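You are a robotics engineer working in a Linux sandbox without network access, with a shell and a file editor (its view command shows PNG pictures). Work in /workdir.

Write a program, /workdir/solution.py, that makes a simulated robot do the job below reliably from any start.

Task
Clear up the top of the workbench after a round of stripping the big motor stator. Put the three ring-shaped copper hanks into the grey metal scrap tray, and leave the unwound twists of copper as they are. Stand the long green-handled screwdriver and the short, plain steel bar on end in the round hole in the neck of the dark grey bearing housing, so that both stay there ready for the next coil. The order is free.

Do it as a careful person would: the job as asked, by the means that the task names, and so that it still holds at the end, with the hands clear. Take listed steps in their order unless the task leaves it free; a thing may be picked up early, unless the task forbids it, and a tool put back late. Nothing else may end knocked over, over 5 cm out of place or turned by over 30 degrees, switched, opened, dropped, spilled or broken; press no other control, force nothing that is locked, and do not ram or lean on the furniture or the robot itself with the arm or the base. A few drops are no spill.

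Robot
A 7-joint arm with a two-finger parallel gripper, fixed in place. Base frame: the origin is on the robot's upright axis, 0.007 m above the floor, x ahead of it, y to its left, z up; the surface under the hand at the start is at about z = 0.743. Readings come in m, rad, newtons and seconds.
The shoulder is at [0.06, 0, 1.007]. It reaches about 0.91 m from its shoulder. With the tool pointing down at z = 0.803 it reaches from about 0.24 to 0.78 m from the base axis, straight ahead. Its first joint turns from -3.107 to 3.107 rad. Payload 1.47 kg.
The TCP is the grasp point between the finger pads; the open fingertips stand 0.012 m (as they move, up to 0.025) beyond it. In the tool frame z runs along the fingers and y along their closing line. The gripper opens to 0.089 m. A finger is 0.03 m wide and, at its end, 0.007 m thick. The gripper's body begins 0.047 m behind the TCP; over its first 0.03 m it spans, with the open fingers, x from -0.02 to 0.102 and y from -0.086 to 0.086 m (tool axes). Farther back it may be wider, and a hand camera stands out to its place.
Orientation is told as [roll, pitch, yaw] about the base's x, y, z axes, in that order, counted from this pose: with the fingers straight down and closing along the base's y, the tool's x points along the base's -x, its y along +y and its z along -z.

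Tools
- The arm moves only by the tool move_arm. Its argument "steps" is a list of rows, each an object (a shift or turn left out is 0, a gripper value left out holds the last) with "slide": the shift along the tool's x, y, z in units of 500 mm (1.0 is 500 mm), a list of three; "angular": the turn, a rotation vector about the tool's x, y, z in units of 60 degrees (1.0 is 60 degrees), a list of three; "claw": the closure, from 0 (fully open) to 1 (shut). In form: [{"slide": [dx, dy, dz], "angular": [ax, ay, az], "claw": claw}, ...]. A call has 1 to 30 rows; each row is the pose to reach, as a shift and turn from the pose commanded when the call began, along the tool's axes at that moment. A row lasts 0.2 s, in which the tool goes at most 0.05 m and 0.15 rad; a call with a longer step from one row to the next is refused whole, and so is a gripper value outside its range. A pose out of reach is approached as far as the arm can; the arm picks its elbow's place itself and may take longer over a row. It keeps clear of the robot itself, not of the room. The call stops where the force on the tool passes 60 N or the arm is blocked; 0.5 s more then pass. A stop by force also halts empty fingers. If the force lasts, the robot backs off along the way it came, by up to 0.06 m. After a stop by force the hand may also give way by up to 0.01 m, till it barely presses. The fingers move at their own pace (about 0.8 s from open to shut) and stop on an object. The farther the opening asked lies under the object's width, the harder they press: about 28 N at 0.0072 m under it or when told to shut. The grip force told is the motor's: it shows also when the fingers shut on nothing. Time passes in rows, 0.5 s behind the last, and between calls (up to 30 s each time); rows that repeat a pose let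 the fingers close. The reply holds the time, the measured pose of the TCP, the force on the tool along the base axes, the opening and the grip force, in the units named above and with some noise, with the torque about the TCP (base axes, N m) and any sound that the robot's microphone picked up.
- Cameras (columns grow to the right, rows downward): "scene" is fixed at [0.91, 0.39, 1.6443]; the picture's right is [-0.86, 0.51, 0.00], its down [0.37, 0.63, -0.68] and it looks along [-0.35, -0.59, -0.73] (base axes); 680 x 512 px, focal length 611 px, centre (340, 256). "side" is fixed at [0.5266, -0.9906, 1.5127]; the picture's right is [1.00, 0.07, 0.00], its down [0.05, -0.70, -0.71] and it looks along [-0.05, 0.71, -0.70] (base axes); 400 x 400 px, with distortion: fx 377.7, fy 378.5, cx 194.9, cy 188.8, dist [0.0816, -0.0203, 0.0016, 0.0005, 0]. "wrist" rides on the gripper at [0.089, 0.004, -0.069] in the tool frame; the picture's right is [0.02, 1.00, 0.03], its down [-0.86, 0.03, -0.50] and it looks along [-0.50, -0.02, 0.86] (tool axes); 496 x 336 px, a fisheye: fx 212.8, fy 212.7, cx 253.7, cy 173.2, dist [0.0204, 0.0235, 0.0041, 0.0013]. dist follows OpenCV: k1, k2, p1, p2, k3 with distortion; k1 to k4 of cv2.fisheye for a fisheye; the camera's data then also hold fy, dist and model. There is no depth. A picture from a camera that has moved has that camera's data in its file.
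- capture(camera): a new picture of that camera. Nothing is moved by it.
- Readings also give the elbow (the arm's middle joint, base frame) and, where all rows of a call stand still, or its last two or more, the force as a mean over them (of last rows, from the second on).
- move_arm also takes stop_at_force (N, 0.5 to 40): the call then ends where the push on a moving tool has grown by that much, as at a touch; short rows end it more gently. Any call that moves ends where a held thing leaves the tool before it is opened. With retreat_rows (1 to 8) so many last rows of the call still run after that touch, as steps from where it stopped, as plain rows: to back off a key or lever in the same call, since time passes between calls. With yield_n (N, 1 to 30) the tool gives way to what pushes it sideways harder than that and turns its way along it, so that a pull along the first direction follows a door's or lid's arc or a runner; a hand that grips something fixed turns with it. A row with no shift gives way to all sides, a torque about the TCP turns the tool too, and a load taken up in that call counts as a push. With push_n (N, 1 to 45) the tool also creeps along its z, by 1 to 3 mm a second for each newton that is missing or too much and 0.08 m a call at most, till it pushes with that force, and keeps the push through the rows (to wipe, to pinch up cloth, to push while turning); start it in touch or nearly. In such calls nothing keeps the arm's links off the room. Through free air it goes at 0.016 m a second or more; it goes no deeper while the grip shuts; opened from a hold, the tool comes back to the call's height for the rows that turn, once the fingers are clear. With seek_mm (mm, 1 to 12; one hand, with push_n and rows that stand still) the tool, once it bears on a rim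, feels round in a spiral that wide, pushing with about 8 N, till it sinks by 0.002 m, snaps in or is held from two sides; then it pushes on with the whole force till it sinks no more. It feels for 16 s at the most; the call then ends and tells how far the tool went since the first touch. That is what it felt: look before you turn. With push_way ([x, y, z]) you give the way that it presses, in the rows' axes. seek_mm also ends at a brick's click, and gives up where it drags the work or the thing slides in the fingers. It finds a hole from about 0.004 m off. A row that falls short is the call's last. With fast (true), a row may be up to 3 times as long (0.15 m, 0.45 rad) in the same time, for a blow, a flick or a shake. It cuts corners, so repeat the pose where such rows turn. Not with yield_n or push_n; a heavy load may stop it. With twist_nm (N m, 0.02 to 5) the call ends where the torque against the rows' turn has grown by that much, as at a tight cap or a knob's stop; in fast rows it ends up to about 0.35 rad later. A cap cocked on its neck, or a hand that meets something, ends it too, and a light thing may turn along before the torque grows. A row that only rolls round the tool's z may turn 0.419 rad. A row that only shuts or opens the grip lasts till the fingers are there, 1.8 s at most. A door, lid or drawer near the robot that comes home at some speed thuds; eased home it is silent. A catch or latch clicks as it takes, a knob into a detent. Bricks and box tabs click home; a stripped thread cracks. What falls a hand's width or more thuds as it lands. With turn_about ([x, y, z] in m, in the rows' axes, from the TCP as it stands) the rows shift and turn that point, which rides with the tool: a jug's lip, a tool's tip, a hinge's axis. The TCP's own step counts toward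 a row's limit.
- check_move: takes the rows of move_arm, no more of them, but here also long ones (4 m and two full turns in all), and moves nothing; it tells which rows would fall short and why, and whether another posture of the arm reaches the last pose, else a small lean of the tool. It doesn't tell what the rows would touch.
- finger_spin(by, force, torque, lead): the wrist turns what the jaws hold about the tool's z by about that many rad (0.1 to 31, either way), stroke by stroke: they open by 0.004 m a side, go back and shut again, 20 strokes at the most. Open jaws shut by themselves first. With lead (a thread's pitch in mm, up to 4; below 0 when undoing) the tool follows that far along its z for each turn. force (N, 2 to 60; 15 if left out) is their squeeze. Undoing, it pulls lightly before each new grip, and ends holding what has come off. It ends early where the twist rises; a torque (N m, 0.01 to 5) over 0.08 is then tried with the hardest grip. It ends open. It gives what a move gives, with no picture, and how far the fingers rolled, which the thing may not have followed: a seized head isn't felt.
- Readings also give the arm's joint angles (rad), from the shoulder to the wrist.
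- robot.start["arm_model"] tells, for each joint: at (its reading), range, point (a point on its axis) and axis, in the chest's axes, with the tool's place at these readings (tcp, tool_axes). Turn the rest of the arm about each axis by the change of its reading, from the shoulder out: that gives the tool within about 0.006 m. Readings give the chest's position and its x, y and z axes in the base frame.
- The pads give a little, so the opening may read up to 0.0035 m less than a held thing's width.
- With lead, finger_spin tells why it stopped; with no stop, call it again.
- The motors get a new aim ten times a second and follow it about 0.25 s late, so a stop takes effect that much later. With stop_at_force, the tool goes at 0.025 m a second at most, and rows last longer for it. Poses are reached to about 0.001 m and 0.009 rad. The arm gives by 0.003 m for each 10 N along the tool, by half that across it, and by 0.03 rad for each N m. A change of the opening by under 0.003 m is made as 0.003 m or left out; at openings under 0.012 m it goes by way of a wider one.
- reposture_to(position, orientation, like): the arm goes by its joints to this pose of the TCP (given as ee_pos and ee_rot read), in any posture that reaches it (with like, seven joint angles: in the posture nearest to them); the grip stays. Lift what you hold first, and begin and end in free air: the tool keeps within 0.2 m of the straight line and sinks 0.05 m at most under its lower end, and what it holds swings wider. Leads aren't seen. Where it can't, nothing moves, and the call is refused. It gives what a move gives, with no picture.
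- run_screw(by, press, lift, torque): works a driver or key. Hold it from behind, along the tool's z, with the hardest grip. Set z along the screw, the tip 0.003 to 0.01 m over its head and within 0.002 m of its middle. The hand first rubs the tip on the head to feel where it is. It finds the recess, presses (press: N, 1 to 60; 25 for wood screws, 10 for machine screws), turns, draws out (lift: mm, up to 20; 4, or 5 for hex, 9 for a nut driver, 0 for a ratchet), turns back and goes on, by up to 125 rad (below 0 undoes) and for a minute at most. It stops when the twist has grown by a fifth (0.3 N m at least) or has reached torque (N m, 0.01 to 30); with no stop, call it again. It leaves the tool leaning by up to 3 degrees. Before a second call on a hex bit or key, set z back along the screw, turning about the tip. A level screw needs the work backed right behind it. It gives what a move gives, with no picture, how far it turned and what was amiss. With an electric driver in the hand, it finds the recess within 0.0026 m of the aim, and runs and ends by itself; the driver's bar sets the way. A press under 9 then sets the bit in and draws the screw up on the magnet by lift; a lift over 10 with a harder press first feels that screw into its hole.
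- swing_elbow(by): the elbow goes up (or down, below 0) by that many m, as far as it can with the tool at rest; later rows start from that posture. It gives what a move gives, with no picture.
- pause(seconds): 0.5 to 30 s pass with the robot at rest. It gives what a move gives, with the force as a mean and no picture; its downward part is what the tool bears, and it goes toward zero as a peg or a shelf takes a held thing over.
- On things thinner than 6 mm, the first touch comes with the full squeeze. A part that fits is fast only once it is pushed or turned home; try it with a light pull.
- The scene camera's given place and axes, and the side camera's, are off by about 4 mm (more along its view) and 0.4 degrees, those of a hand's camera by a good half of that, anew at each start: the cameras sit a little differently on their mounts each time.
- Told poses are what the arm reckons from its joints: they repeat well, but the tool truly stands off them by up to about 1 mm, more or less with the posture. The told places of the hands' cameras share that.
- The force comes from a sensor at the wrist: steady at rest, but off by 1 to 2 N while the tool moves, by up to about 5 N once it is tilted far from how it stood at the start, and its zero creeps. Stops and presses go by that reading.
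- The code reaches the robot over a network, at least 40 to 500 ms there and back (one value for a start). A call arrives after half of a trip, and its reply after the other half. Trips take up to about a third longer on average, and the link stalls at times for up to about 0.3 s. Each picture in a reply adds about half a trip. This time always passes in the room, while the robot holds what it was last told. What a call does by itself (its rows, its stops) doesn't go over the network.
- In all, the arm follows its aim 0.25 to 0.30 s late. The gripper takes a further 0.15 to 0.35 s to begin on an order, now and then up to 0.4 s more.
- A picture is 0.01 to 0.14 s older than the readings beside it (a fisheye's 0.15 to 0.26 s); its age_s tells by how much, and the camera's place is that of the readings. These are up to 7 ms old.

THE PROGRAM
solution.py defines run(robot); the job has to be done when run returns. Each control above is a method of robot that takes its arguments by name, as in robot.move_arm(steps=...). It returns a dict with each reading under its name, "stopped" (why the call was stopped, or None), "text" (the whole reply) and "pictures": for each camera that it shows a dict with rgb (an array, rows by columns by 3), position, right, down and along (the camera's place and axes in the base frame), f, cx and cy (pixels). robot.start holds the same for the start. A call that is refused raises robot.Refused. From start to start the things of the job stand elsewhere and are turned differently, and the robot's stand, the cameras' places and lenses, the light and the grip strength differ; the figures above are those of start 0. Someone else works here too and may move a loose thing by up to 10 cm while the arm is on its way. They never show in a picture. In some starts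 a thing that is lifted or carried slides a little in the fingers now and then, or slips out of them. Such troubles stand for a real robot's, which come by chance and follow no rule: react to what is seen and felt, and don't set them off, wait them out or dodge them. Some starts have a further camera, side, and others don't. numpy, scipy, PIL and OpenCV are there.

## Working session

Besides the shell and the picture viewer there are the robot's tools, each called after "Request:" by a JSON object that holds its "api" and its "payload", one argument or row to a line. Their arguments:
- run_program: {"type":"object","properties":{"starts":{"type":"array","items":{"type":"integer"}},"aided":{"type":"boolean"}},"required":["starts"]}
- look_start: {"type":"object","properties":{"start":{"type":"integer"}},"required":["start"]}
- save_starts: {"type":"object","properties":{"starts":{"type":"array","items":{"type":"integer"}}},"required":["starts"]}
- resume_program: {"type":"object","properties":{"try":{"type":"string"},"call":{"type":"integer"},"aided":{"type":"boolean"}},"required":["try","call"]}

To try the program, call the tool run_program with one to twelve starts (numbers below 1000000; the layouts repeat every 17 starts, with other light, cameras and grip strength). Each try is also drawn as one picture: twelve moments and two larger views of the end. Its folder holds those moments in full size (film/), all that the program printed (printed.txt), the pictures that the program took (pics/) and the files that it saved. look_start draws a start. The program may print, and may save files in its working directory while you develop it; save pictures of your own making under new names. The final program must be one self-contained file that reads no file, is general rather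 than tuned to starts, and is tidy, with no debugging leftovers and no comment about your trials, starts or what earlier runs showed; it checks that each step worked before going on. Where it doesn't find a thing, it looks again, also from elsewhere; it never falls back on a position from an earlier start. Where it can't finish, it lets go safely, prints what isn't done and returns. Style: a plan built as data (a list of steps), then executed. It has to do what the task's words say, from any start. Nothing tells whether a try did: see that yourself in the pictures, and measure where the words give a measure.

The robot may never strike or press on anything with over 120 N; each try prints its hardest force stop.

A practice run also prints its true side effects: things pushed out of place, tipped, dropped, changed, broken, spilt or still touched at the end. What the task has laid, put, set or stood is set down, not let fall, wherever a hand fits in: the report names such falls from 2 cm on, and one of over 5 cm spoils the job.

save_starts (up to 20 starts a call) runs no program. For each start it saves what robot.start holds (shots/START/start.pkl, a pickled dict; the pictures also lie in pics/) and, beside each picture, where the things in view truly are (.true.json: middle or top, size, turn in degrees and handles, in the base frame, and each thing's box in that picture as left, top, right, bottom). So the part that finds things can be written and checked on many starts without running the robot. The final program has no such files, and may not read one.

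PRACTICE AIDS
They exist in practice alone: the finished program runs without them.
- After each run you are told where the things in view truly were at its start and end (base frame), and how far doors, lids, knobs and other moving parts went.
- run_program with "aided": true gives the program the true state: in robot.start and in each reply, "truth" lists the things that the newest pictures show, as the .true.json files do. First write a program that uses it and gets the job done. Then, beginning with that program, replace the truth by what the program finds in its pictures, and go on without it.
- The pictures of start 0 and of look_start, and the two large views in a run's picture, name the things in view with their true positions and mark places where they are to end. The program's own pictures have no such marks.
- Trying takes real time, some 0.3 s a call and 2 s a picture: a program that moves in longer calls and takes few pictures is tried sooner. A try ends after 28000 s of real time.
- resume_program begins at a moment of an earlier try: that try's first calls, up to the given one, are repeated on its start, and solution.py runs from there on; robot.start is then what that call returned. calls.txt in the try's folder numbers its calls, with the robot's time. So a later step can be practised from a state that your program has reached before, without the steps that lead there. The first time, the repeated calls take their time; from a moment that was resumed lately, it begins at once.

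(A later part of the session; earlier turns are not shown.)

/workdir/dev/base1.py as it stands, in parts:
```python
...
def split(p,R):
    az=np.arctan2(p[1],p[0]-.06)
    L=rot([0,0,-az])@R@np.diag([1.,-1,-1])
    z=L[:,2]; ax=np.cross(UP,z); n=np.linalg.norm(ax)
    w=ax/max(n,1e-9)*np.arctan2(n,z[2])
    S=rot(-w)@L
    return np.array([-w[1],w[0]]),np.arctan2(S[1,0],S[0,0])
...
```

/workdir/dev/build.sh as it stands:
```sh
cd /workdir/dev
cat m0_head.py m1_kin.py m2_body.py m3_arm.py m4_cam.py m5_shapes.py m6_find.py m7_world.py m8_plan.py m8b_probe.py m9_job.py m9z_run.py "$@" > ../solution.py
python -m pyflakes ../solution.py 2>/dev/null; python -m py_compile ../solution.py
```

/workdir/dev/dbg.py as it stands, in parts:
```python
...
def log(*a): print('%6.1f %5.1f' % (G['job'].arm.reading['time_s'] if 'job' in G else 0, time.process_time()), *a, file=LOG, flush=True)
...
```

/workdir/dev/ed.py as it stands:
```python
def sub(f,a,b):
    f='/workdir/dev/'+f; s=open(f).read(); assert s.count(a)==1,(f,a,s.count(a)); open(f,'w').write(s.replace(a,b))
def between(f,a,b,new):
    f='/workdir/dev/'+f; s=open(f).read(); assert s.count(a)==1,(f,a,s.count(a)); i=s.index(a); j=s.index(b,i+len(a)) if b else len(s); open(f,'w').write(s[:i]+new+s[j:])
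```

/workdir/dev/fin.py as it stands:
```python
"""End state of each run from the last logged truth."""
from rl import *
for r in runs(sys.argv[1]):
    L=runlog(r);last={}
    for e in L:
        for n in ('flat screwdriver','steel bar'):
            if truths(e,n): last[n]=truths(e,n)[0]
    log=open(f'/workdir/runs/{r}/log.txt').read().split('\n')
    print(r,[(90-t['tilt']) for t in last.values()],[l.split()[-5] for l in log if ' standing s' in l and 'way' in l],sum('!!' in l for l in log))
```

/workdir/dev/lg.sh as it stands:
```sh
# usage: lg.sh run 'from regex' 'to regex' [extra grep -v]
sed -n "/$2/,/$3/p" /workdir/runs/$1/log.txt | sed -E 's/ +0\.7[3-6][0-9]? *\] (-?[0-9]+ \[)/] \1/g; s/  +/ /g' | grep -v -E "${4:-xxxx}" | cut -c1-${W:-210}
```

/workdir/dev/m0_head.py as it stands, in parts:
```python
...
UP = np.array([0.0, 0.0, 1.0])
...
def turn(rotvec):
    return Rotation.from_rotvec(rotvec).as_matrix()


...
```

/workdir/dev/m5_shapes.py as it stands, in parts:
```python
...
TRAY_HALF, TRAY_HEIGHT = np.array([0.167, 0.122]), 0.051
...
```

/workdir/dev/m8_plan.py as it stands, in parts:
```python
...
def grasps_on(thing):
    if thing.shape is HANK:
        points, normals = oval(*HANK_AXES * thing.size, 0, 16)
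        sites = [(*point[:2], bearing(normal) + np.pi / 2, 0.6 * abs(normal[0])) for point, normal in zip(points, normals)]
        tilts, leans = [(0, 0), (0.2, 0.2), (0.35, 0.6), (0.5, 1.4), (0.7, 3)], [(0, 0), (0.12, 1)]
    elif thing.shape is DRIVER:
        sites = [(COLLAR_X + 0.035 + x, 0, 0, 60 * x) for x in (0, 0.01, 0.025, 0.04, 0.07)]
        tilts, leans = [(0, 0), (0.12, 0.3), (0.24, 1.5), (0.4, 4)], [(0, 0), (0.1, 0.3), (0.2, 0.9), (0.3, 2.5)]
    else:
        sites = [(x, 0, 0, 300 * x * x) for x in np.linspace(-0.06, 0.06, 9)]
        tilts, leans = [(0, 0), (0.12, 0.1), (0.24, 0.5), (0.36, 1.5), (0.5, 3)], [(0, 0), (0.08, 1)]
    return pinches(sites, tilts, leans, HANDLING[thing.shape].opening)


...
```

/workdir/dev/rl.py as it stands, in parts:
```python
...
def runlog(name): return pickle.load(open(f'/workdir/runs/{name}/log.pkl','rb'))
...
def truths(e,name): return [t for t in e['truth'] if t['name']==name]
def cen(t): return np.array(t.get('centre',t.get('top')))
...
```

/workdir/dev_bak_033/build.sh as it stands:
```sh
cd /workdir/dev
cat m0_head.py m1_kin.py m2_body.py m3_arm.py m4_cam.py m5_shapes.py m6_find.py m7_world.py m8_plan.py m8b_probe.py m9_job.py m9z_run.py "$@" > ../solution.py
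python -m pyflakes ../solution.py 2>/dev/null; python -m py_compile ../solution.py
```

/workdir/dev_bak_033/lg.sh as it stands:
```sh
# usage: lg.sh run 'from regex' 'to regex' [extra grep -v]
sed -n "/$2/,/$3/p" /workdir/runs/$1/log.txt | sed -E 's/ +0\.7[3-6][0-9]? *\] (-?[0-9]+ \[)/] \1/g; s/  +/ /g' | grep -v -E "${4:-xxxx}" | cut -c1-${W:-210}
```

Request:
{"api": "run_program", "payload": {
  "starts": [239,240,241,242,243,244,245,246,247,248],
  "aided": true
}}

```text
start 239: the program ran to its end; ended at 388 s after 197 calls; force stops 0; side effects: none; picture: runs/038_start239/film.png
truly, at the start (base frame, m): tied copper hank middle [0.584, 0.31, 0.753], turned 12.0 degrees; copper scrap tray top [0.64, 0.548, 0.746], turned -90.0 degrees; tied copper hank middle [0.547, 0.183, 0.753], turned -97.0 degrees; tied copper hank middle [0.689, 0.083, 0.753], turned -87.0 degrees; flat screwdriver middle [0.723, -0.029, 0.755], turned 63.0 degrees; steel bar middle [0.729, 0.193, 0.749], turned -12.0 degrees; bearing housing middle [0.595, -0.029, 0.779], turned -88.0 degrees; press lever middle [0.58, -0.271, 0.922], turned to -0.0 degrees (shut 0.0, open 100.0); bolt and nut middle [0.633, -0.229, 0.762], turned 34.0 degrees; rubber sealing ring middle [0.701, -0.187, 0.745], turned -90.0 degrees; bolt and nut middle [0.67, -0.238, 0.751], turned -112.0 degrees; press ram middle [0.562, -0.368, 0.845], slid to -0.0 (shut 0.0, open 0.038); 21 mm shim ring middle [0.763, -0.125, 0.745], turned -59.0 degrees; bolt and nut middle [0.705, -0.251, 0.752], turned -107.0 degrees
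truly, at the end (base frame, m): tied copper hank middle [0.589, 0.585, 0.757], turned 64.0 degrees; copper scrap tray top [0.64, 0.548, 0.746], turned -90.0 degrees; tied copper hank middle [0.592, 0.452, 0.757], turned -118.0 degrees; tied copper hank middle [0.694, 0.461, 0.757], turned -119.0 degrees; flat screwdriver middle [0.593, -0.078, 0.894], turned 87.0 degrees; steel bar middle [0.61, -0.026, 0.849], turned -88.0 degrees; bearing housing middle [0.595, -0.029, 0.779], turned -88.0 degrees; pulled copper coil middle [0.772, 0.301, 0.752]; half drawn copper coil middle [0.879, 0.137, 0.779]; press lever middle [0.58, -0.271, 0.922], turned to -0.0 degrees (shut 0.0, open 100.0); 21 mm shim ring middle [0.763, -0.125, 0.745], turned -59.0 degrees; burnt copper coil middle [0.989, 0.339, 1.002]; burnt copper coil middle [0.959, 0.383, 0.966]
truly, parts that move: press lever turns from 0 (shut) to 100 (open) degrees: -0 at the start, -0 to -0 on the way, -0 at the end; press ram slides from 0 (shut) to 38 (open) mm: -0 at the start, -0 to -0 on the way, -0 at the end
1 of 3 hanks in the tray: it has left the fingers
All done.
t=388 pics=35 cpu=19 top=0.7443

start 240: the program ran to its end; ended at 366 s after 178 calls; force stops 0; side effects: none; picture: runs/038_start240/film.png
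truly, at the start (base frame, m): tied copper hank middle [0.674, -0.293, 0.754], turned -68.0 degrees; copper scrap tray top [0.858, -0.129, 0.745], turned -137.0 degrees; tied copper hank middle [0.553, -0.388, 0.754], turned -153.0 degrees; tied copper hank middle [0.576, -0.509, 0.754], turned -130.0 degrees; flat screwdriver middle [0.517, -0.613, 0.755], turned 17.0 degrees; steel bar middle [0.684, -0.463, 0.748], turned -59.0 degrees; bearing housing middle [0.424, -0.507, 0.779], turned -135.0 degrees
truly, at the end (base frame, m): tied copper hank middle [0.847, -0.071, 0.756], turned -20.0 degrees; copper scrap tray top [0.858, -0.129, 0.745], turned -137.0 degrees; tied copper hank middle [0.748, -0.145, 0.756], turned 11.0 degrees; tied copper hank middle [0.824, -0.234, 0.756], turned 159.0 degrees; flat screwdriver middle [0.389, -0.54, 0.894], turned 42.0 degrees; steel bar middle [0.437, -0.517, 0.849], turned 57.0 degrees; bearing housing middle [0.424, -0.507, 0.779], turned -135.0 degrees; press lever middle [0.243, -0.671, 0.922], turned to -0.0 degrees (shut 0.0, open 100.0); pulled copper coil middle [0.792, -0.42, 0.752]; half drawn copper coil middle [0.746, -0.61, 0.779]; rubber sealing ring middle [0.388, -0.702, 0.745], turned -137.0 degrees; bolt and nut middle [0.31, -0.681, 0.762], turned 64.0 degrees
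truly, parts that move: press lever turns from 0 (shut) to 100 (open) degrees: -0 at the start, -0 to -0 on the way, -0 at the end; press ram slides from 0 (shut) to 38 (open) mm: -0 at the start, -0 to -0 on the way, -0 at the end
All done.
t=366 pics=33 cpu=19 top=0.7440

start 241: the program ran to its end; ended at 384 s after 179 calls; force stops 0; side effects: none; picture: runs/038_start241/film.png
truly, at the start (base frame, m): tied copper hank middle [0.609, 0.384, 0.755], turned -176.0 degrees; copper scrap tray top [0.598, 0.646, 0.747], turned -86.0 degrees; tied copper hank middle [0.585, 0.251, 0.755], turned -89.0 degrees; tied copper hank middle [0.718, 0.211, 0.755], turned -95.0 degrees; flat screwdriver middle [0.747, 0.071, 0.756], turned 70.0 degrees; steel bar middle [0.747, 0.3, 0.75], turned -8.0 degrees
truly, at the end (base frame, m): tied copper hank middle [0.523, 0.677, 0.758], turned 147.0 degrees; copper scrap tray top [0.591, 0.646, 0.747], turned -86.0 degrees; tied copper hank middle [0.547, 0.555, 0.758], turned 130.0 degrees; tied copper hank middle [0.658, 0.575, 0.758], turned -90.0 degrees; flat screwdriver middle [0.623, 0.035, 0.896], turned 96.0 degrees; steel bar middle [0.633, 0.09, 0.851], turned 16.0 degrees; bearing housing middle [0.618, 0.083, 0.781], turned -84.0 degrees; pulled copper coil middle [0.782, 0.41, 0.753]; half drawn copper coil middle [0.9, 0.254, 0.78]; 21 mm shim ring middle [0.774, -0.004, 0.746], turned -118.0 degrees; press lever middle [0.629, -0.174, 0.924], turned to -0.0 degrees (shut 0.0, open 100.0); rubber sealing ring middle [0.743, -0.082, 0.747], turned -87.0 degrees; burnt copper coil middle [0.963, 0.504, 0.968]; burnt copper coil middle [1.042, 0.401, 0.991]
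truly, parts that move: press lever turns from 0 (shut) to 100 (open) degrees: -0 at the start, -0 to -0 on the way, -0 at the end; press ram slides from 0 (shut) to 38 (open) mm: -0 at the start, -0 to -0 on the way, -0 at the end
All done.
t=384 pics=33 cpu=19 top=0.7456

start 242: the program ran to its end; ended at 405 s after 191 calls; force stops 0; side effects: none; picture: runs/038_start242/film.png
truly, at the start (base frame, m): tied copper hank middle [0.275, 0.626, 0.752], turned 33.0 degrees; copper scrap tray top [0.125, 0.826, 0.744], turned -50.0 degrees; tied copper hank middle [0.305, 0.488, 0.752], turned 115.0 degrees; tied copper hank middle [0.446, 0.515, 0.752], turned -47.0 degrees; flat screwdriver middle [0.561, 0.439, 0.753], turned 103.0 degrees; steel bar middle [0.423, 0.613, 0.747], turned 28.0 degrees; press lever middle [0.608, 0.161, 0.921], turned to -0.0 degrees (shut 0.0, open 100.0); press ram middle [0.657, 0.076, 0.844], slid to -0.0 (shut 0.0, open 0.038); bearing housing middle [0.462, 0.351, 0.778], turned -40.0 degrees; bolt and nut middle [0.622, 0.227, 0.75], turned -77.0 degrees
truly, at the end (base frame, m): tied copper hank middle [0.131, 0.737, 0.756], turned -18.0 degrees; copper scrap tray top [0.125, 0.826, 0.744], turned -50.0 degrees; tied copper hank middle [0.034, 0.846, 0.756], turned -75.0 degrees; tied copper hank middle [0.214, 0.809, 0.756], turned -82.0 degrees; flat screwdriver middle [0.497, 0.317, 0.893], turned 134.0 degrees; steel bar middle [0.472, 0.362, 0.848], turned -141.0 degrees; bearing housing middle [0.462, 0.35, 0.778], turned -40.0 degrees; press lever middle [0.608, 0.161, 0.921], turned to -0.0 degrees (shut 0.0, open 100.0); pulled copper coil middle [0.386, 0.722, 0.75]; half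 drawn copper coil middle [0.573, 0.666, 0.777]; rubber sealing ring middle [0.646, 0.304, 0.744], turned -50.0 degrees; bolt and nut middle [0.622, 0.227, 0.75], turned -77.0 degrees
truly, parts that move: press lever turns from 0 (shut) to 100 (open) degrees: -0 at the start, -0 to -0 on the way, -0 at the end; press ram slides from 0 (shut) to 38 (open) mm: -0 at the start, -0 to -0 on the way, -0 at the end
All done.
t=405 pics=36 cpu=21 top=0.7427

start 243: the program ran to its end; ended at 393 s after 193 calls; force stops 0; side effects: none; picture: runs/038_start243/film.png
truly, at the start (base frame, m): tied copper hank middle [0.549, 0.37, 0.77], turned -15.0 degrees; copper scrap tray top [0.544, 0.64, 0.761], turned -90.0 degrees; tied copper hank middle [0.542, 0.217, 0.77], turned -84.0 degrees; tied copper hank middle [0.65, 0.185, 0.77], turned -91.0 degrees; flat screwdriver middle [0.683, 0.05, 0.77], turned 68.0 degrees; steel bar middle [0.681, 0.279, 0.764], turned -11.0 degrees
truly, at the end (base frame, m): tied copper hank middle [0.499, 0.657, 0.773], turned 28.0 degrees; copper scrap tray top [0.544, 0.64, 0.761], turned -90.0 degrees; tied copper hank middle [0.506, 0.532, 0.773], turned 152.0 degrees; tied copper hank middle [0.607, 0.604, 0.773], turned -92.0 degrees; flat screwdriver middle [0.547, 0.005, 0.909], turned 88.0 degrees; steel bar middle [0.566, 0.056, 0.864], turned 20.0 degrees; bearing housing middle [0.551, 0.053, 0.794], turned -98.0 degrees; half drawn copper coil middle [0.831, 0.227, 0.794]; pulled copper coil middle [0.72, 0.387, 0.767]; 21 mm shim ring middle [0.73, -0.028, 0.76], turned -74.0 degrees; burnt copper coil middle [0.936, 0.432, 1.017]; press lever middle [0.544, -0.189, 0.937], turned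 to -0.0 degrees (shut 0.0, open 100.0); hex nut middle [0.724, -0.068, 0.767], turned -86.0 degrees; burnt copper coil middle [0.905, 0.474, 0.981]; burnt copper coil middle [0.979, 0.368, 1.004]; motor stator middle [0.96, 0.395, 0.967], turned -59.0 degrees
truly, parts that move: press lever turns from 0 (shut) to 100 (open) degrees: -0 at the start, -0 to -0 on the way, -0 at the end; press ram slides from 0 (shut) to 38 (open) mm: -0 at the start, -0 to -0 on the way, -0 at the end
3 of 3 hanks in the tray: it has left the fingers
All done.
t=393 pics=35 cpu=20 top=0.7593

start 244: the program ran to its end; ended at 389 s after 181 calls; force stops 0; side effects: none; picture: runs/038_start244/film.png
truly, at the start (base frame, m): tied copper hank middle [0.198, 0.637, 0.769], turned -144.0 degrees; copper scrap tray top [0.036, 0.822, 0.76], turned -42.0 degrees; tied copper hank middle [0.288, 0.499, 0.769], turned -49.0 degrees; tied copper hank middle [0.403, 0.555, 0.769], turned -33.0 degrees; flat screwdriver middle [0.526, 0.489, 0.769], turned 115.0 degrees; steel bar middle [0.36, 0.651, 0.763], turned 36.0 degrees; press lever middle [0.605, 0.228, 0.937], turned to -0.0 degrees (shut 0.0, open 100.0); bearing housing middle [0.434, 0.397, 0.794], turned -53.0 degrees; press ram middle [0.665, 0.15, 0.859], slid to -0.0 (shut 0.0, open 0.038); bolt and nut middle [0.627, 0.264, 0.765], turned -79.0 degrees; bolt and nut middle [0.641, 0.318, 0.765], turned -64.0 degrees; rubber sealing ring middle [0.623, 0.375, 0.759], turned -42.0 degrees
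truly, at the end (base frame, m): tied copper hank middle [0.052, 0.728, 0.772], turned -43.0 degrees; copper scrap tray top [0.036, 0.822, 0.76], turned -42.0 degrees; tied copper hank middle [-0.056, 0.834, 0.772], turned 108.0 degrees; tied copper hank middle [0.126, 0.808, 0.772], turned -73.0 degrees; flat screwdriver middle [0.465, 0.36, 0.909], turned 134.0 degrees; steel bar middle [0.442, 0.41, 0.864], turned 31.0 degrees; bearing housing middle [0.434, 0.397, 0.794], turned -53.0 degrees; half drawn copper coil middle [0.502, 0.724, 0.793]; pulled copper coil middle [0.309, 0.754, 0.766]; press lever middle [0.605, 0.228, 0.937], turned to -0.0 degrees (shut 0.0, open 100.0); rubber sealing ring middle [0.623, 0.375, 0.759], turned -42.0 degrees; 21 mm shim ring middle [0.656, 0.479, 0.759], turned 15.0 degrees; hex nut middle [0.659, 0.458, 0.762], turned -31.0 degrees; burnt copper coil middle [0.425, 0.941, 1.017]; burnt copper coil middle [0.373, 0.948, 0.98]
truly, parts that move: press lever turns from 0 (shut) to 100 (open) degrees: -0 at the start, -0 to -0 on the way, -0 at the end; press ram slides from 0 (shut) to 38 (open) mm: -0 at the start, -0 to -0 on the way, -0 at the end
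All done.
t=389 pics=34 cpu=19 top=0.7580

start 245: the program ran to its end; ended at 438 s after 203 calls; force stops 0; side effects: none; picture: runs/038_start245/film.png
truly, at the start (base frame, m): tied copper hank middle [0.24, 0.411, 0.763], turned 174.0 degrees; copper scrap tray top [0.276, 0.658, 0.755], turned -84.0 degrees; tied copper hank middle [0.259, 0.269, 0.763], turned -82.0 degrees; tied copper hank middle [0.391, 0.228, 0.763], turned -93.0 degrees; flat screwdriver middle [0.421, 0.093, 0.765], turned 70.0 degrees; bearing housing bore top [0.285, 0.094, 0.768], turned -103.0 degrees; steel bar middle [0.404, 0.315, 0.758], turned -6.0 degrees; pulled copper coil middle [0.434, 0.426, 0.762]; bearing housing middle [0.285, 0.094, 0.789], turned -103.0 degrees; copper scrap tray middle [0.276, 0.658, 0.779], turned -84.0 degrees; burnt copper coil middle [0.611, 0.528, 0.976]; burnt copper coil middle [0.646, 0.488, 1.012]; burnt copper coil middle [0.597, 0.556, 0.914]
truly, at the end (base frame, m): tied copper hank middle [0.24, 0.73, 0.766], turned -113.0 degrees; copper scrap tray top [0.276, 0.658, 0.755], turned -84.0 degrees; tied copper hank middle [0.332, 0.627, 0.766], turned -54.0 degrees; tied copper hank middle [0.244, 0.56, 0.766], turned -174.0 degrees; flat screwdriver middle [0.302, 0.049, 0.904], turned 111.0 degrees; bearing housing bore top [0.285, 0.094, 0.768], turned -103.0 degrees; steel bar middle [0.314, 0.089, 0.85], turned -17.0 degrees; half drawn copper coil middle [0.558, 0.275, 0.789]; pulled copper coil middle [0.434, 0.426, 0.762]; bearing housing middle [0.285, 0.094, 0.789], turned -103.0 degrees; burnt copper coil middle [0.646, 0.488, 1.012]; burnt copper coil middle [0.611, 0.528, 0.976];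 burnt copper coil middle [0.694, 0.428, 0.999]; motor stator middle [0.673, 0.454, 0.962], turned -55.0 degrees; burnt copper coil middle [0.716, 0.384, 0.95]; burnt copper coil middle [0.597, 0.556, 0.914]
truly, parts that move: press lever turns from 0 (shut) to 100 (open) degrees: -0 at the start, -0 to -0 on the way, -0 at the end; press ram slides from 0 (shut) to 38 (open) mm: -0 at the start, -0 to -0 on the way, -0 at the end
2 of 3 hanks in the tray: it has left the fingers
2 of 3 hanks in the tray: the hank isn't where it was
All done.
t=438 pics=38 cpu=21 top=0.7530

start 246: the program ran to its end; ended at 368 s after 179 calls; force stops 0; side effects: none; picture: runs/038_start246/film.png
truly, at the start (base frame, m): tied copper hank middle [0.57, 0.306, 0.757], turned -178.0 degrees; copper scrap tray top [0.617, 0.548, 0.748], turned -89.0 degrees; tied copper hank middle [0.533, 0.172, 0.757], turned -91.0 degrees; tied copper hank middle [0.673, 0.105, 0.757], turned -98.0 degrees; flat screwdriver middle [0.716, -0.027, 0.757], turned 65.0 degrees; steel bar middle [0.717, 0.196, 0.751], turned -11.0 degrees; bearing housing middle [0.574, -0.025, 0.782], turned -99.0 degrees; press lever middle [0.58, -0.273, 0.925], turned to -0.0 degrees (shut 0.0, open 100.0); bolt and nut middle [0.631, -0.23, 0.754], turned -115.0 degrees; rubber sealing ring middle [0.699, -0.185, 0.748], turned -89.0 degrees; bolt and nut middle [0.669, -0.237, 0.753], turned -110.0 degrees; hex nut middle [0.78, -0.147, 0.75], turned -45.0 degrees; bolt and nut middle [0.704, -0.249, 0.754], turned -106.0 degrees; press ram middle [0.564, -0.37, 0.847], slid to -0.0 (shut 0.0, open 0.038); 21 mm shim ring middle [0.809, -0.153, 0.747], turned -102.0 degrees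; marker pen middle [0.703, -0.289, 0.753], turned -173.0 degrees
truly, at the end (base frame, m): tied copper hank middle [0.56, 0.59, 0.76], turned 91.0 degrees; copper scrap tray top [0.617, 0.548, 0.748], turned -89.0 degrees; tied copper hank middle [0.583, 0.449, 0.76], turned -30.0 degrees; tied copper hank middle [0.663, 0.551, 0.76], turned 68.0 degrees; flat screwdriver middle [0.571, -0.074, 0.897], turned 88.0 degrees; bearing housing bore top [0.574, -0.026, 0.761], turned -99.0 degrees; steel bar middle [0.589, -0.021, 0.852], turned -67.0 degrees; bearing housing middle [0.574, -0.026, 0.782], turned -99.0 degrees; pulled copper coil middle [0.756, 0.304, 0.754]; half drawn copper coil middle [0.867, 0.144, 0.781]; press lever middle [0.58, -0.273, 0.925], turned to -0.0 degrees (shut 0.0, open 100.0)
truly, parts that move: press lever turns from 0 (shut) to 100 (open) degrees: -0 at the start, -0 to -0 on the way, -0 at the end; press ram slides from 0 (shut) to 38 (open) mm: -0 at the start, -0 to -0 on the way, -0 at the end
All done.
t=368 pics=33 cpu=22 top=0.7464

start 247: the program ran to its end; ended at 386 s after 193 calls; force stops 0; side effects: none; picture: runs/038_start247/film.png
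truly, at the start (base frame, m): tied copper hank middle [0.553, 0.242, 0.768], turned -175.0 degrees; copper scrap tray top [0.561, 0.492, 0.759], turned -93.0 degrees; tied copper hank middle [0.518, 0.086, 0.768], turned -106.0 degrees; tied copper hank middle [0.628, 0.041, 0.768], turned -90.0 degrees; flat screwdriver middle [0.655, -0.098, 0.768], turned 66.0 degrees; bearing housing bore top [0.526, -0.083, 0.772], turned -80.0 degrees; steel bar middle [0.671, 0.132, 0.762], turned -15.0 degrees; copper scrap tray middle [0.561, 0.492, 0.784], turned -93.0 degrees
truly, at the end (base frame, m): tied copper hank middle [0.501, 0.586, 0.771], turned -91.0 degrees; copper scrap tray top [0.561, 0.492, 0.759], turned -93.0 degrees; tied copper hank middle [0.608, 0.487, 0.771], turned -31.0 degrees; tied copper hank middle [0.531, 0.39, 0.771], turned -153.0 degrees; flat screwdriver middle [0.509, -0.128, 0.908], turned 72.0 degrees; steel bar middle [0.541, -0.079, 0.863], turned -49.0 degrees; bearing housing middle [0.526, -0.083, 0.793], turned -80.0 degrees; pulled copper coil middle [0.718, 0.238, 0.765]; half drawn copper coil middle [0.818, 0.07, 0.792]; press lever middle [0.503, -0.326, 0.936], turned to -0.0 degrees (shut 0.0, open 100.0); 21 mm shim ring middle [0.688, -0.215, 0.758], turned -112.0 degrees
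truly, parts that move: press lever turns from 0 (shut) to 100 (open) degrees: -0 at the start, -0 to -0 on the way, -0 at the end; press ram slides from 0 (shut) to 38 (open) mm: -0 at the start, -0 to -0 on the way, -0 at the end
1 of 3 hanks in the tray: the hank isn't where it was
the screwdriver standing in the housing: the screwdriver isn't where it was
All done.
t=386 pics=38 cpu=20 top=0.7574

start 248: the program ran to its end; ended at 434 s after 214 calls; force stops 0; side effects: none; picture: runs/038_start248/film.png
truly, at the start (base frame, m): tied copper hank middle [0.712, 0.296, 0.756], turned 14.0 degrees; copper scrap tray top [0.689, 0.541, 0.748], turned -91.0 degrees; tied copper hank middle [0.68, 0.159, 0.756], turned -78.0 degrees; tied copper hank middle [0.783, 0.083, 0.756], turned -77.0 degrees; flat screwdriver middle [0.813, -0.048, 0.757], turned 67.0 degrees; steel bar middle [0.824, 0.184, 0.751], turned -13.0 degrees; bearing housing middle [0.674, -0.04, 0.781], turned -92.0 degrees
truly, at the end (base frame, m): tied copper hank middle [0.621, 0.585, 0.759], turned 62.0 degrees; copper scrap tray top [0.689, 0.541, 0.748], turned -91.0 degrees; tied copper hank middle [0.723, 0.448, 0.759], turned -125.0 degrees; tied copper hank middle [0.621, 0.47, 0.759], turned 57.0 degrees; flat screwdriver middle [0.677, -0.088, 0.897], turned 96.0 degrees; steel bar middle [0.66, -0.036, 0.851], turned 108.0 degrees; bearing housing middle [0.674, -0.039, 0.781], turned -92.0 degrees; pulled copper coil middle [0.868, 0.29, 0.754]; press lever middle [0.668, -0.279, 0.924], turned to -0.0 degrees (shut 0.0, open 100.0); half drawn copper coil middle [0.972, 0.126, 0.781]; rubber sealing ring middle [0.795, -0.198, 0.747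], turned -92.0 degrees; bolt and nut middle [0.721, -0.238, 0.763], turned 60.0 degrees
truly, parts that move: press lever turns from 0 (shut) to 100 (open) degrees: -0 at the start, -0 to -0 on the way, -0 at the end; press ram slides from 0 (shut) to 38 (open) mm: -0 at the start, -0 to -0 on the way, -0 at the end
1 of 3 hanks in the tray: it has left the fingers
2 of 3 hanks in the tray: it has left the fingers
All done.
t=434 pics=38 cpu=23 top=0.7422
```

```bash
cd /workdir/dev; python fin.py '038*'
```

```text
038_start239 [21, 0] ['1.00', '0.95', '1.00', '0.95'] 1
038_start240 [21, 0] ['1.00', '0.77', '1.00', '0.80'] 0
038_start241 [21, 0] ['0.99', '0.91', '1.00', '0.89'] 0
038_start242 [21, 0] ['1.00', '0.91', '1.00', '0.93'] 0
038_start243 [20, 0] ['1.00', '0.92', '1.00', '0.92'] 1
038_start244 [19, 0] ['1.00', '0.92', '1.00', '0.84'] 0
038_start245 [21, 3] ['1.00', '0.96', '1.00', '0.96'] 1
038_start246 [18, 0] ['1.00', '0.82', '1.00', '0.81'] 0
038_start247 [18, 0] ['1.00', '0.88', '0.73', '0.88'] 0
038_start248 [18, 0] ['1.00', '0.68', '1.00', '0.68'] 2
```

```bash
cd /workdir/runs; for r in 239 243 245 248; do echo == $r; grep -B5 -A1 "held thing left" 038_start$r/log.txt | grep -v PICTURE | sed -E 's/  +/ /g' | cut -c1-150; done; cd ../dev; python - <<'E'
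from rl import *
L=runlog('038_start241')
for i,e in enumerate(L):
    t=truths(e,'copper scrap tray')
    if t: print(i,e['step'][:12],cen(t[0])[:2],t[0]['size'],t[0]['yaw'],[ (x[1][:2],round(np.degrees(x[2])),x[3]*TRAY_HALF*2) for x in e['things'] if x[0]=='scrap tray'])
E
```

```text
== 239
 78.3 10.6 travel [0.53 0.305 0.831] z [ 0.071 -0.335 -0.939] q [ 0.691 0.572 -0.002 1.65 -0.345 1.111 2.235] dq 0.64
 85.3 10.6 lower [0.0600 0.0060 3 [0. 0. 1.]] -> -0.0011
 87.7 10.6 open_to 0 0.029 [-0.6, -0.7, 3.6] 
 90.0 10.6 take [<hank [0.585 0.312 0.744] 12 [0.941 0.982] 0.97> .] -> None
 90.0 10.9 !! None stopped in row 20: the held thing left the tool; the commanded pose is now the measured one
 96.5 10.9 open_to 0.054 0.0536 [0.1, -0.7, -0.3] 
== 243
 158.6 14.7 open_to 0.054 0.0541 [-0.1, -0.2, 0.0] 
 163.1 14.7 travel [0.631 0.23 0.846] z [-0.222 -0.262 -0.939] q [ 0.44 0.956 -0.001 0.926 -0.142 1.58 -0.407] dq 0.05
 170.6 14.8 lower [0.0600 0.0060 3 [0. 0. 1.]] -> -0.0020
 173.2 14.8 open_to 0 0.0248 [0.8, -0.6, 1.6] 
 173.2 14.8 !! None stopped in row 8: the held thing left the tool; the commanded pose is now the measured one
 175.8 14.8 take [<hank [0.649 0.182 0.759] 83 [0.973 1.031] 0.88> .] RAISED Trouble('it has left the fingers')
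== 245
 119.6 12.3 open_to 0.054 0.0544 [0.0, 0.4, 0.0] 
 125.2 12.3 travel [0.222 0.267 0.839] z [ 0.026 -0.197 -0.98 ] q [ 1.093 -0.191 -0. 2.629 -0.149 0.874 -0.505] dq 0.10
 132.5 12.4 lower [0.0600 0.0060 3 [0. 0. 1.]] -> -0.0005
 135.8 12.4 open_to 0 0.0189 [-0.4, -0.3, 5.3] 
 135.8 12.4 !! None stopped in row 8: the held thing left the tool; the commanded pose is now the measured one
 137.8 12.4 take [<hank [0.257 0.268 0.753] 98 [0.988 0.983] 0.90> .] RAISED Trouble('it has left the fingers')
== 248
 87.1 13.8 travel [0.654 0.289 0.829] z [ 0.082 -0.333 -0.939] q [ 0.564 0.919 -0.002 1.078 -0.345 1.277 2.014] dq 0.40
 94.6 13.8 lower [0.0600 0.0060 3 [0. 0. 1.]] -> -0.0003
 97.2 13.8 open_to 0 0.0287 [1.2, 0.5, 2.5] 
 99.7 13.8 take [<hank [0.71 0.297 0.742] 14 [0.952 0.956] 0.92> .] -> None
 99.7 14.1 !! None stopped in row 17: the held thing left the tool; the commanded pose is now the measured one
 105.9 14.1 open_to 0.054 0.0536 [0.4, 0.0, -0.2] 
--
 151.1 16.8 open_to 0.054 0.0536 [0.5, 0.4, -0.5] 
 153.6 16.8 travel [0.648 0.174 0.828] z [-0.009 -0.198 -0.98 ] q [ 0.35 0.687 -0.001 1.464 -0.209 1.078 2.075] dq 0.41
 160.9 16.8 lower [0.0600 0.0060 3 [0. 0. 1.]] -> -0.0001
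 163.5 16.8 open_to 0 0.0212 [-0.1, 0.8, 2.7] 
 163.5 16.8 !! None stopped in row 5: the held thing left the tool; the commanded pose is now the measured one
 165.0 16.8 take [<hank [0.683 0.156 0.742] 101 [0.967 0.956] 0.93> .] RAISED Trouble('it has left the fingers')
0 the work fou [0.598 0.646] [0.325, 0.248] -86.0 []
1 the bench fe [0.598 0.646] [0.325, 0.248] -86.0 []
2 the bench fe [0.598 0.646] [0.325, 0.248] -86.0 []
3 the bench fe [0.598 0.646] [0.325, 0.248] -86.0 []
4 the press le [0.598 0.646] [0.325, 0.248] -86.0 []
5 the press le [0.598 0.646] [0.325, 0.248] -86.0 []
6 the press le [0.598 0.646] [0.325, 0.248] -86.0 []
7 the bearing  [0.598 0.646] [0.325, 0.248] -86.0 []
8 the screwdri [0.598 0.646] [0.325, 0.248] -86.0 []
9 the steel ba [0.598 0.646] [0.325, 0.248] -86.0 []
10 the scrap tr [0.598 0.646] [0.325, 0.248] -86.0 []
11 the scrap tr [0.598 0.646] [0.325, 0.248] -86.0 []
12 the scrap tr [0.598 0.646] [0.325, 0.248] -86.0 []
13 1 of 3 hanks [0.598 0.646] [0.325, 0.248] -86.0 [(array([0.599, 0.647]), 94, array([0.339, 0.262]))]
14 1 of 3 hanks [0.598 0.646] [0.325, 0.248] -86.0 [(array([0.599, 0.647]), 94, array([0.339, 0.262]))]
15 1 of 3 hanks [0.591 0.646] [0.325, 0.248] -86.0 [(array([0.599, 0.647]), 94, array([0.339, 0.262]))]
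16 2 of 3 hanks [0.591 0.646] [0.325, 0.248] -86.0 [(array([0.599, 0.647]), 94, array([0.339, 0.262]))]
17 2 of 3 hanks [0.591 0.646] [0.325, 0.248] -86.0 [(array([0.599, 0.647]), 94, array([0.339, 0.262]))]
18 2 of 3 hanks [0.591 0.646] [0.325, 0.248] -86.0 [(array([0.599, 0.647]), 94, array([0.339, 0.262]))]
19 3 of 3 hanks [0.591 0.646] [0.325, 0.248] -86.0 [(array([0.592, 0.648]), 94, array([0.342, 0.264]))]
20 3 of 3 hanks [0.591 0.646] [0.325, 0.248] -86.0 [(array([0.592, 0.648]), 94, array([0.342, 0.264]))]
21 3 of 3 hanks [0.591 0.646] [0.325, 0.248] -86.0 [(array([0.592, 0.648]), 94, array([0.342, 0.264]))]
22 the screwdri [0.591 0.646] [0.325, 0.248] -86.0 [(array([0.592, 0.648]), 94, array([0.342, 0.264]))]
23 the screwdri [0.591 0.646] [0.325, 0.248] -86.0 [(array([0.592, 0.648]), 94, array([0.342, 0.264]))]
24 the screwdri [0.591 0.646] [0.325, 0.248] -86.0 [(array([0.592, 0.648]), 94, array([0.342, 0.264]))]
25 the screwdri [0.591 0.646] [0.325, 0.248] -86.0 [(array([0.592, 0.648]), 94, array([0.342, 0.264]))]
26 the steel ba [0.591 0.646] [0.325, 0.248] -86.0 [(array([0.592, 0.648]), 94, array([0.342, 0.264]))]
27 the steel ba [0.591 0.646] [0.325, 0.248] -86.0 [(array([0.592, 0.648]), 94, array([0.342, 0.264]))]
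28 the steel ba [0.591 0.646] [0.325, 0.248] -86.0 [(array([0.592, 0.648]), 94, array([0.342, 0.264]))]
29 the steel ba [0.591 0.646] [0.325, 0.248] -86.0 [(array([0.592, 0.648]), 94, array([0.342, 0.264]))]
30 3 of 3 hanks [0.591 0.646] [0.325, 0.248] -86.0 [(array([0.592, 0.648]), 94, array([0.342, 0.264]))]
31 the screwdri [0.591 0.646] [0.325, 0.248] -86.0 [(array([0.592, 0.648]), 94, array([0.342, 0.264]))]
32 the steel ba [0.591 0.646] [0.325, 0.248] -86.0 [(array([0.592, 0.648]), 94, array([0.342, 0.264]))]
```

```bash
cd /workdir/dev; cat > sl.py <<'E'
from rl import *
import re,collections
num=lambda s:np.array([float(x) for x in s.split()])
R=[]
for f in sorted(glob.glob('/workdir/runs/0[23]*/log.txt')):
    if int(f.split('/')[-2][:3])<24: continue
    L=open(f).read().split('\n')
    for i,l in enumerate(L):
        m=re.search(r' take \[<hank \[([^\]]*)\] (\S+) \[[^\]]*\] \S+>(\[)?',l)
        if not m or m[3] or ('RAISED' in l and 'left' not in l): continue
        tr=[x for x in L[:i] if ' travel ' in x][-1];op=[x for x in L[:i] if 'open_to 0 ' in x][-1]
        p,z=map(num,re.search(r'travel \[([^\]]*)\] z \[([^\]]*)\]',tr).groups());w=float(op.split()[4])
        d=(p+z*0.013-num(m[1]))@turn(np.radians(float(m[2]))*UP);site=round(np.arctan2(abs(d[1])/.036,abs(d[0])/.059)/(np.pi/8))
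        nxt=next(x for x in L[i+1:] if 'lower' in x or '!!' in x or 'END' in x)
        out='lift' if 'RAISED' in l else 'carry' if 'left the' in nxt else 'inj' if 'INJ' in nxt else 'ok'
        R.append((site,round(np.arccos(-z[2]),1),w,out,f.split('/')[-2],re.search(r'row \d+',nxt)[0] if out=='carry' else '',op.split('[')[1]))
C=collections.defaultdict(list)
for r in R: C[r[:2]].append(r)
for k in sorted(C): print(k,'w %.3f'%np.mean([r[2] for r in C[k]]),dict(collections.Counter(r[3] for r in C[k])))
for r in R:
    if r[3]=='carry': print(r)
E
python sl.py; W=200 sh lg.sh 038_start241 'STEP 1 of 3' 'END' 'sightings|PICTURE'
```

```text
(0, np.float64(0.0)) w 0.030 {'ok': 1}
(0, np.float64(0.2)) w 0.030 {'inj': 1, 'ok': 7}
(0, np.float64(0.4)) w 0.030 {'ok': 9, 'inj': 2, 'carry': 2}
(0, np.float64(0.5)) w 0.030 {'ok': 2}
(0, np.float64(0.7)) w 0.028 {'lift': 1, 'ok': 1}
(1, np.float64(0.0)) w 0.026 {'ok': 2, 'inj': 1}
(1, np.float64(0.2)) w 0.028 {'ok': 8, 'inj': 1, 'lift': 1}
(1, np.float64(0.4)) w 0.028 {'ok': 8, 'inj': 3, 'lift': 2}
(1, np.float64(0.5)) w 0.024 {'ok': 1, 'inj': 1}
(1, np.float64(0.7)) w 0.025 {'ok': 3, 'inj': 1}
(2, np.float64(0.0)) w 0.024 {'ok': 7, 'inj': 2}
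(2, np.float64(0.1)) w 0.023 {'inj': 1, 'ok': 1}
(2, np.float64(0.2)) w 0.024 {'ok': 18, 'inj': 7, 'carry': 1}
(2, np.float64(0.4)) w 0.025 {'carry': 3, 'ok': 17, 'inj': 3, 'lift': 2}
(2, np.float64(0.5)) w 0.022 {'ok': 7, 'inj': 1}
(2, np.float64(0.7)) w 0.022 {'ok': 3}
(3, np.float64(0.0)) w 0.022 {'inj': 6, 'ok': 6}
(3, np.float64(0.2)) w 0.022 {'inj': 6, 'ok': 18, 'carry': 1, 'lift': 1}
(3, np.float64(0.4)) w 0.022 {'ok': 19, 'inj': 8, 'carry': 1}
(3, np.float64(0.5)) w 0.022 {'ok': 22, 'inj': 7, 'carry': 1, 'lift': 1}
(3, np.float64(0.7)) w 0.022 {'ok': 4, 'inj': 1}
(4, np.float64(0.0)) w 0.020 {'inj': 1, 'ok': 8, 'carry': 1, 'lift': 2}
(4, np.float64(0.2)) w 0.020 {'ok': 22, 'inj': 7, 'lift': 5}
(4, np.float64(0.4)) w 0.020 {'ok': 13, 'inj': 5, 'lift': 2}
(4, np.float64(0.5)) w 0.020 {'ok': 6, 'inj': 3}
(4, np.float64(0.7)) w 0.020 {'inj': 1}
(2, np.float64(0.4), 0.0256, 'carry', '024_start12', 'row 7', '-0.4, -1.2, 3.3] ')
(3, np.float64(0.5), 0.0176, 'carry', '025_start27', 'row 9', '-0.5, 0.4, 0.2] ')
(4, np.float64(0.0), 0.0195, 'carry', '026_start24', 'row 13', '0.3, -0.7, 3.6] ')
(2, np.float64(0.2), 0.0239, 'carry', '029_start30', 'row 6', '-0.9, 0.6, 2.5] ')
(3, np.float64(0.4), 0.0224, 'carry', '031_start208', 'row 7', '0.3, 0.4, 3.3] ')
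(2, np.float64(0.4), 0.0237, 'carry', '031_start212', 'row 21', '-0.8, -1.5, 3.9] ')
(3, np.float64(0.2), 0.0232, 'carry', '032_start210', 'row 12', '-0.4, -1.2, 3.0] ')
(2, np.float64(0.4), 0.0257, 'carry', '034_start233', 'row 17', '0.0, -0.2, 2.0] ')
(0, np.float64(0.4), 0.029, 'carry', '038_start239', 'row 20', '-0.6, -0.7, 3.6] ')
(0, np.float64(0.4), 0.0287, 'carry', '038_start248', 'row 17', '1.2, 0.5, 2.5] ')
 71.3 10.3 ==== STEP 1 of 3 hanks in the tray
 75.3 10.4 travel [0.552 0.398 0.902] z [ 0.373 -0.008 -0.928] q [ 0.749 0.428 -0.003 1.758 -0.405 0.715 1.114] dq 0.27
 76.5 10.9 confirm [<hank [0.611 0.385] 3 [0.989 1.031] 0.97> . [[0.609 0.385 0.997]]] -> <hank [0.611 0.384] 4 [1.007 1.051] 0.97>
 76.5 10.9 next_hank [] -> <hank [0.611 0.384] 4 [1.007 1.051] 0.97>
 79.6 11.5 open_to 0.054 0.0543 [0.2, 0.1, -0.8] 
 83.8 11.5 travel [0.671 0.381 0.833] z [-0.03 0.478 -0.878] q [ 0.435 0.904 0.004 1.176 0.576 0.949 -1.511] dq 0.46
 91.5 11.5 lower [0.0600 0.0060 3 [0. 0. 1.]] -> -0.0014
 94.2 11.5 open_to 0 0.0293 [-0.1, 0.4, 3.5] 
 96.6 11.5 take [<hank [0.611 0.384] 4 [1.007 1.051] 0.97> .] -> None
 101.8 11.8 travel [0.565 0.642 0.844] z [ 0.399 0.266 -0.878] q [ 0.938 1.159 -0.002 0.77 -0.24 0.753 0.487] dq 0.13
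 105.8 11.8 lower [0.0680 0.0120 4] -> 0.0127
 108.3 11.8 open_to 0.054 0.054 [0.2, -0.2, -0.5] 
 112.8 11.9 travel [0.499 0.617 1.059] z [ 0.411 0.259 -0.874] q [ 1.009 0.717 -0.001 0.935 -0.245 1.038 0.249] dq 0.07
 114.0 12.1 confirm [<scrap tray [0.599 0.647] 94 [1.016 1.075] 0.60> . [[0.526 0.656 1.159]]] -> <scrap tray [0.592 0.648] 94 [1.022 1.084] 0.77>
 114.0 12.2 ==== END True
```

```bash
cd /workdir/dev; python - <<'E'
from ed import *
sub('m8_plan.py','0.6 * abs(normal[0]))','2 * normal[0] ** 2)')
E
sh build.sh dbg.py
```

```text
(no output)
```

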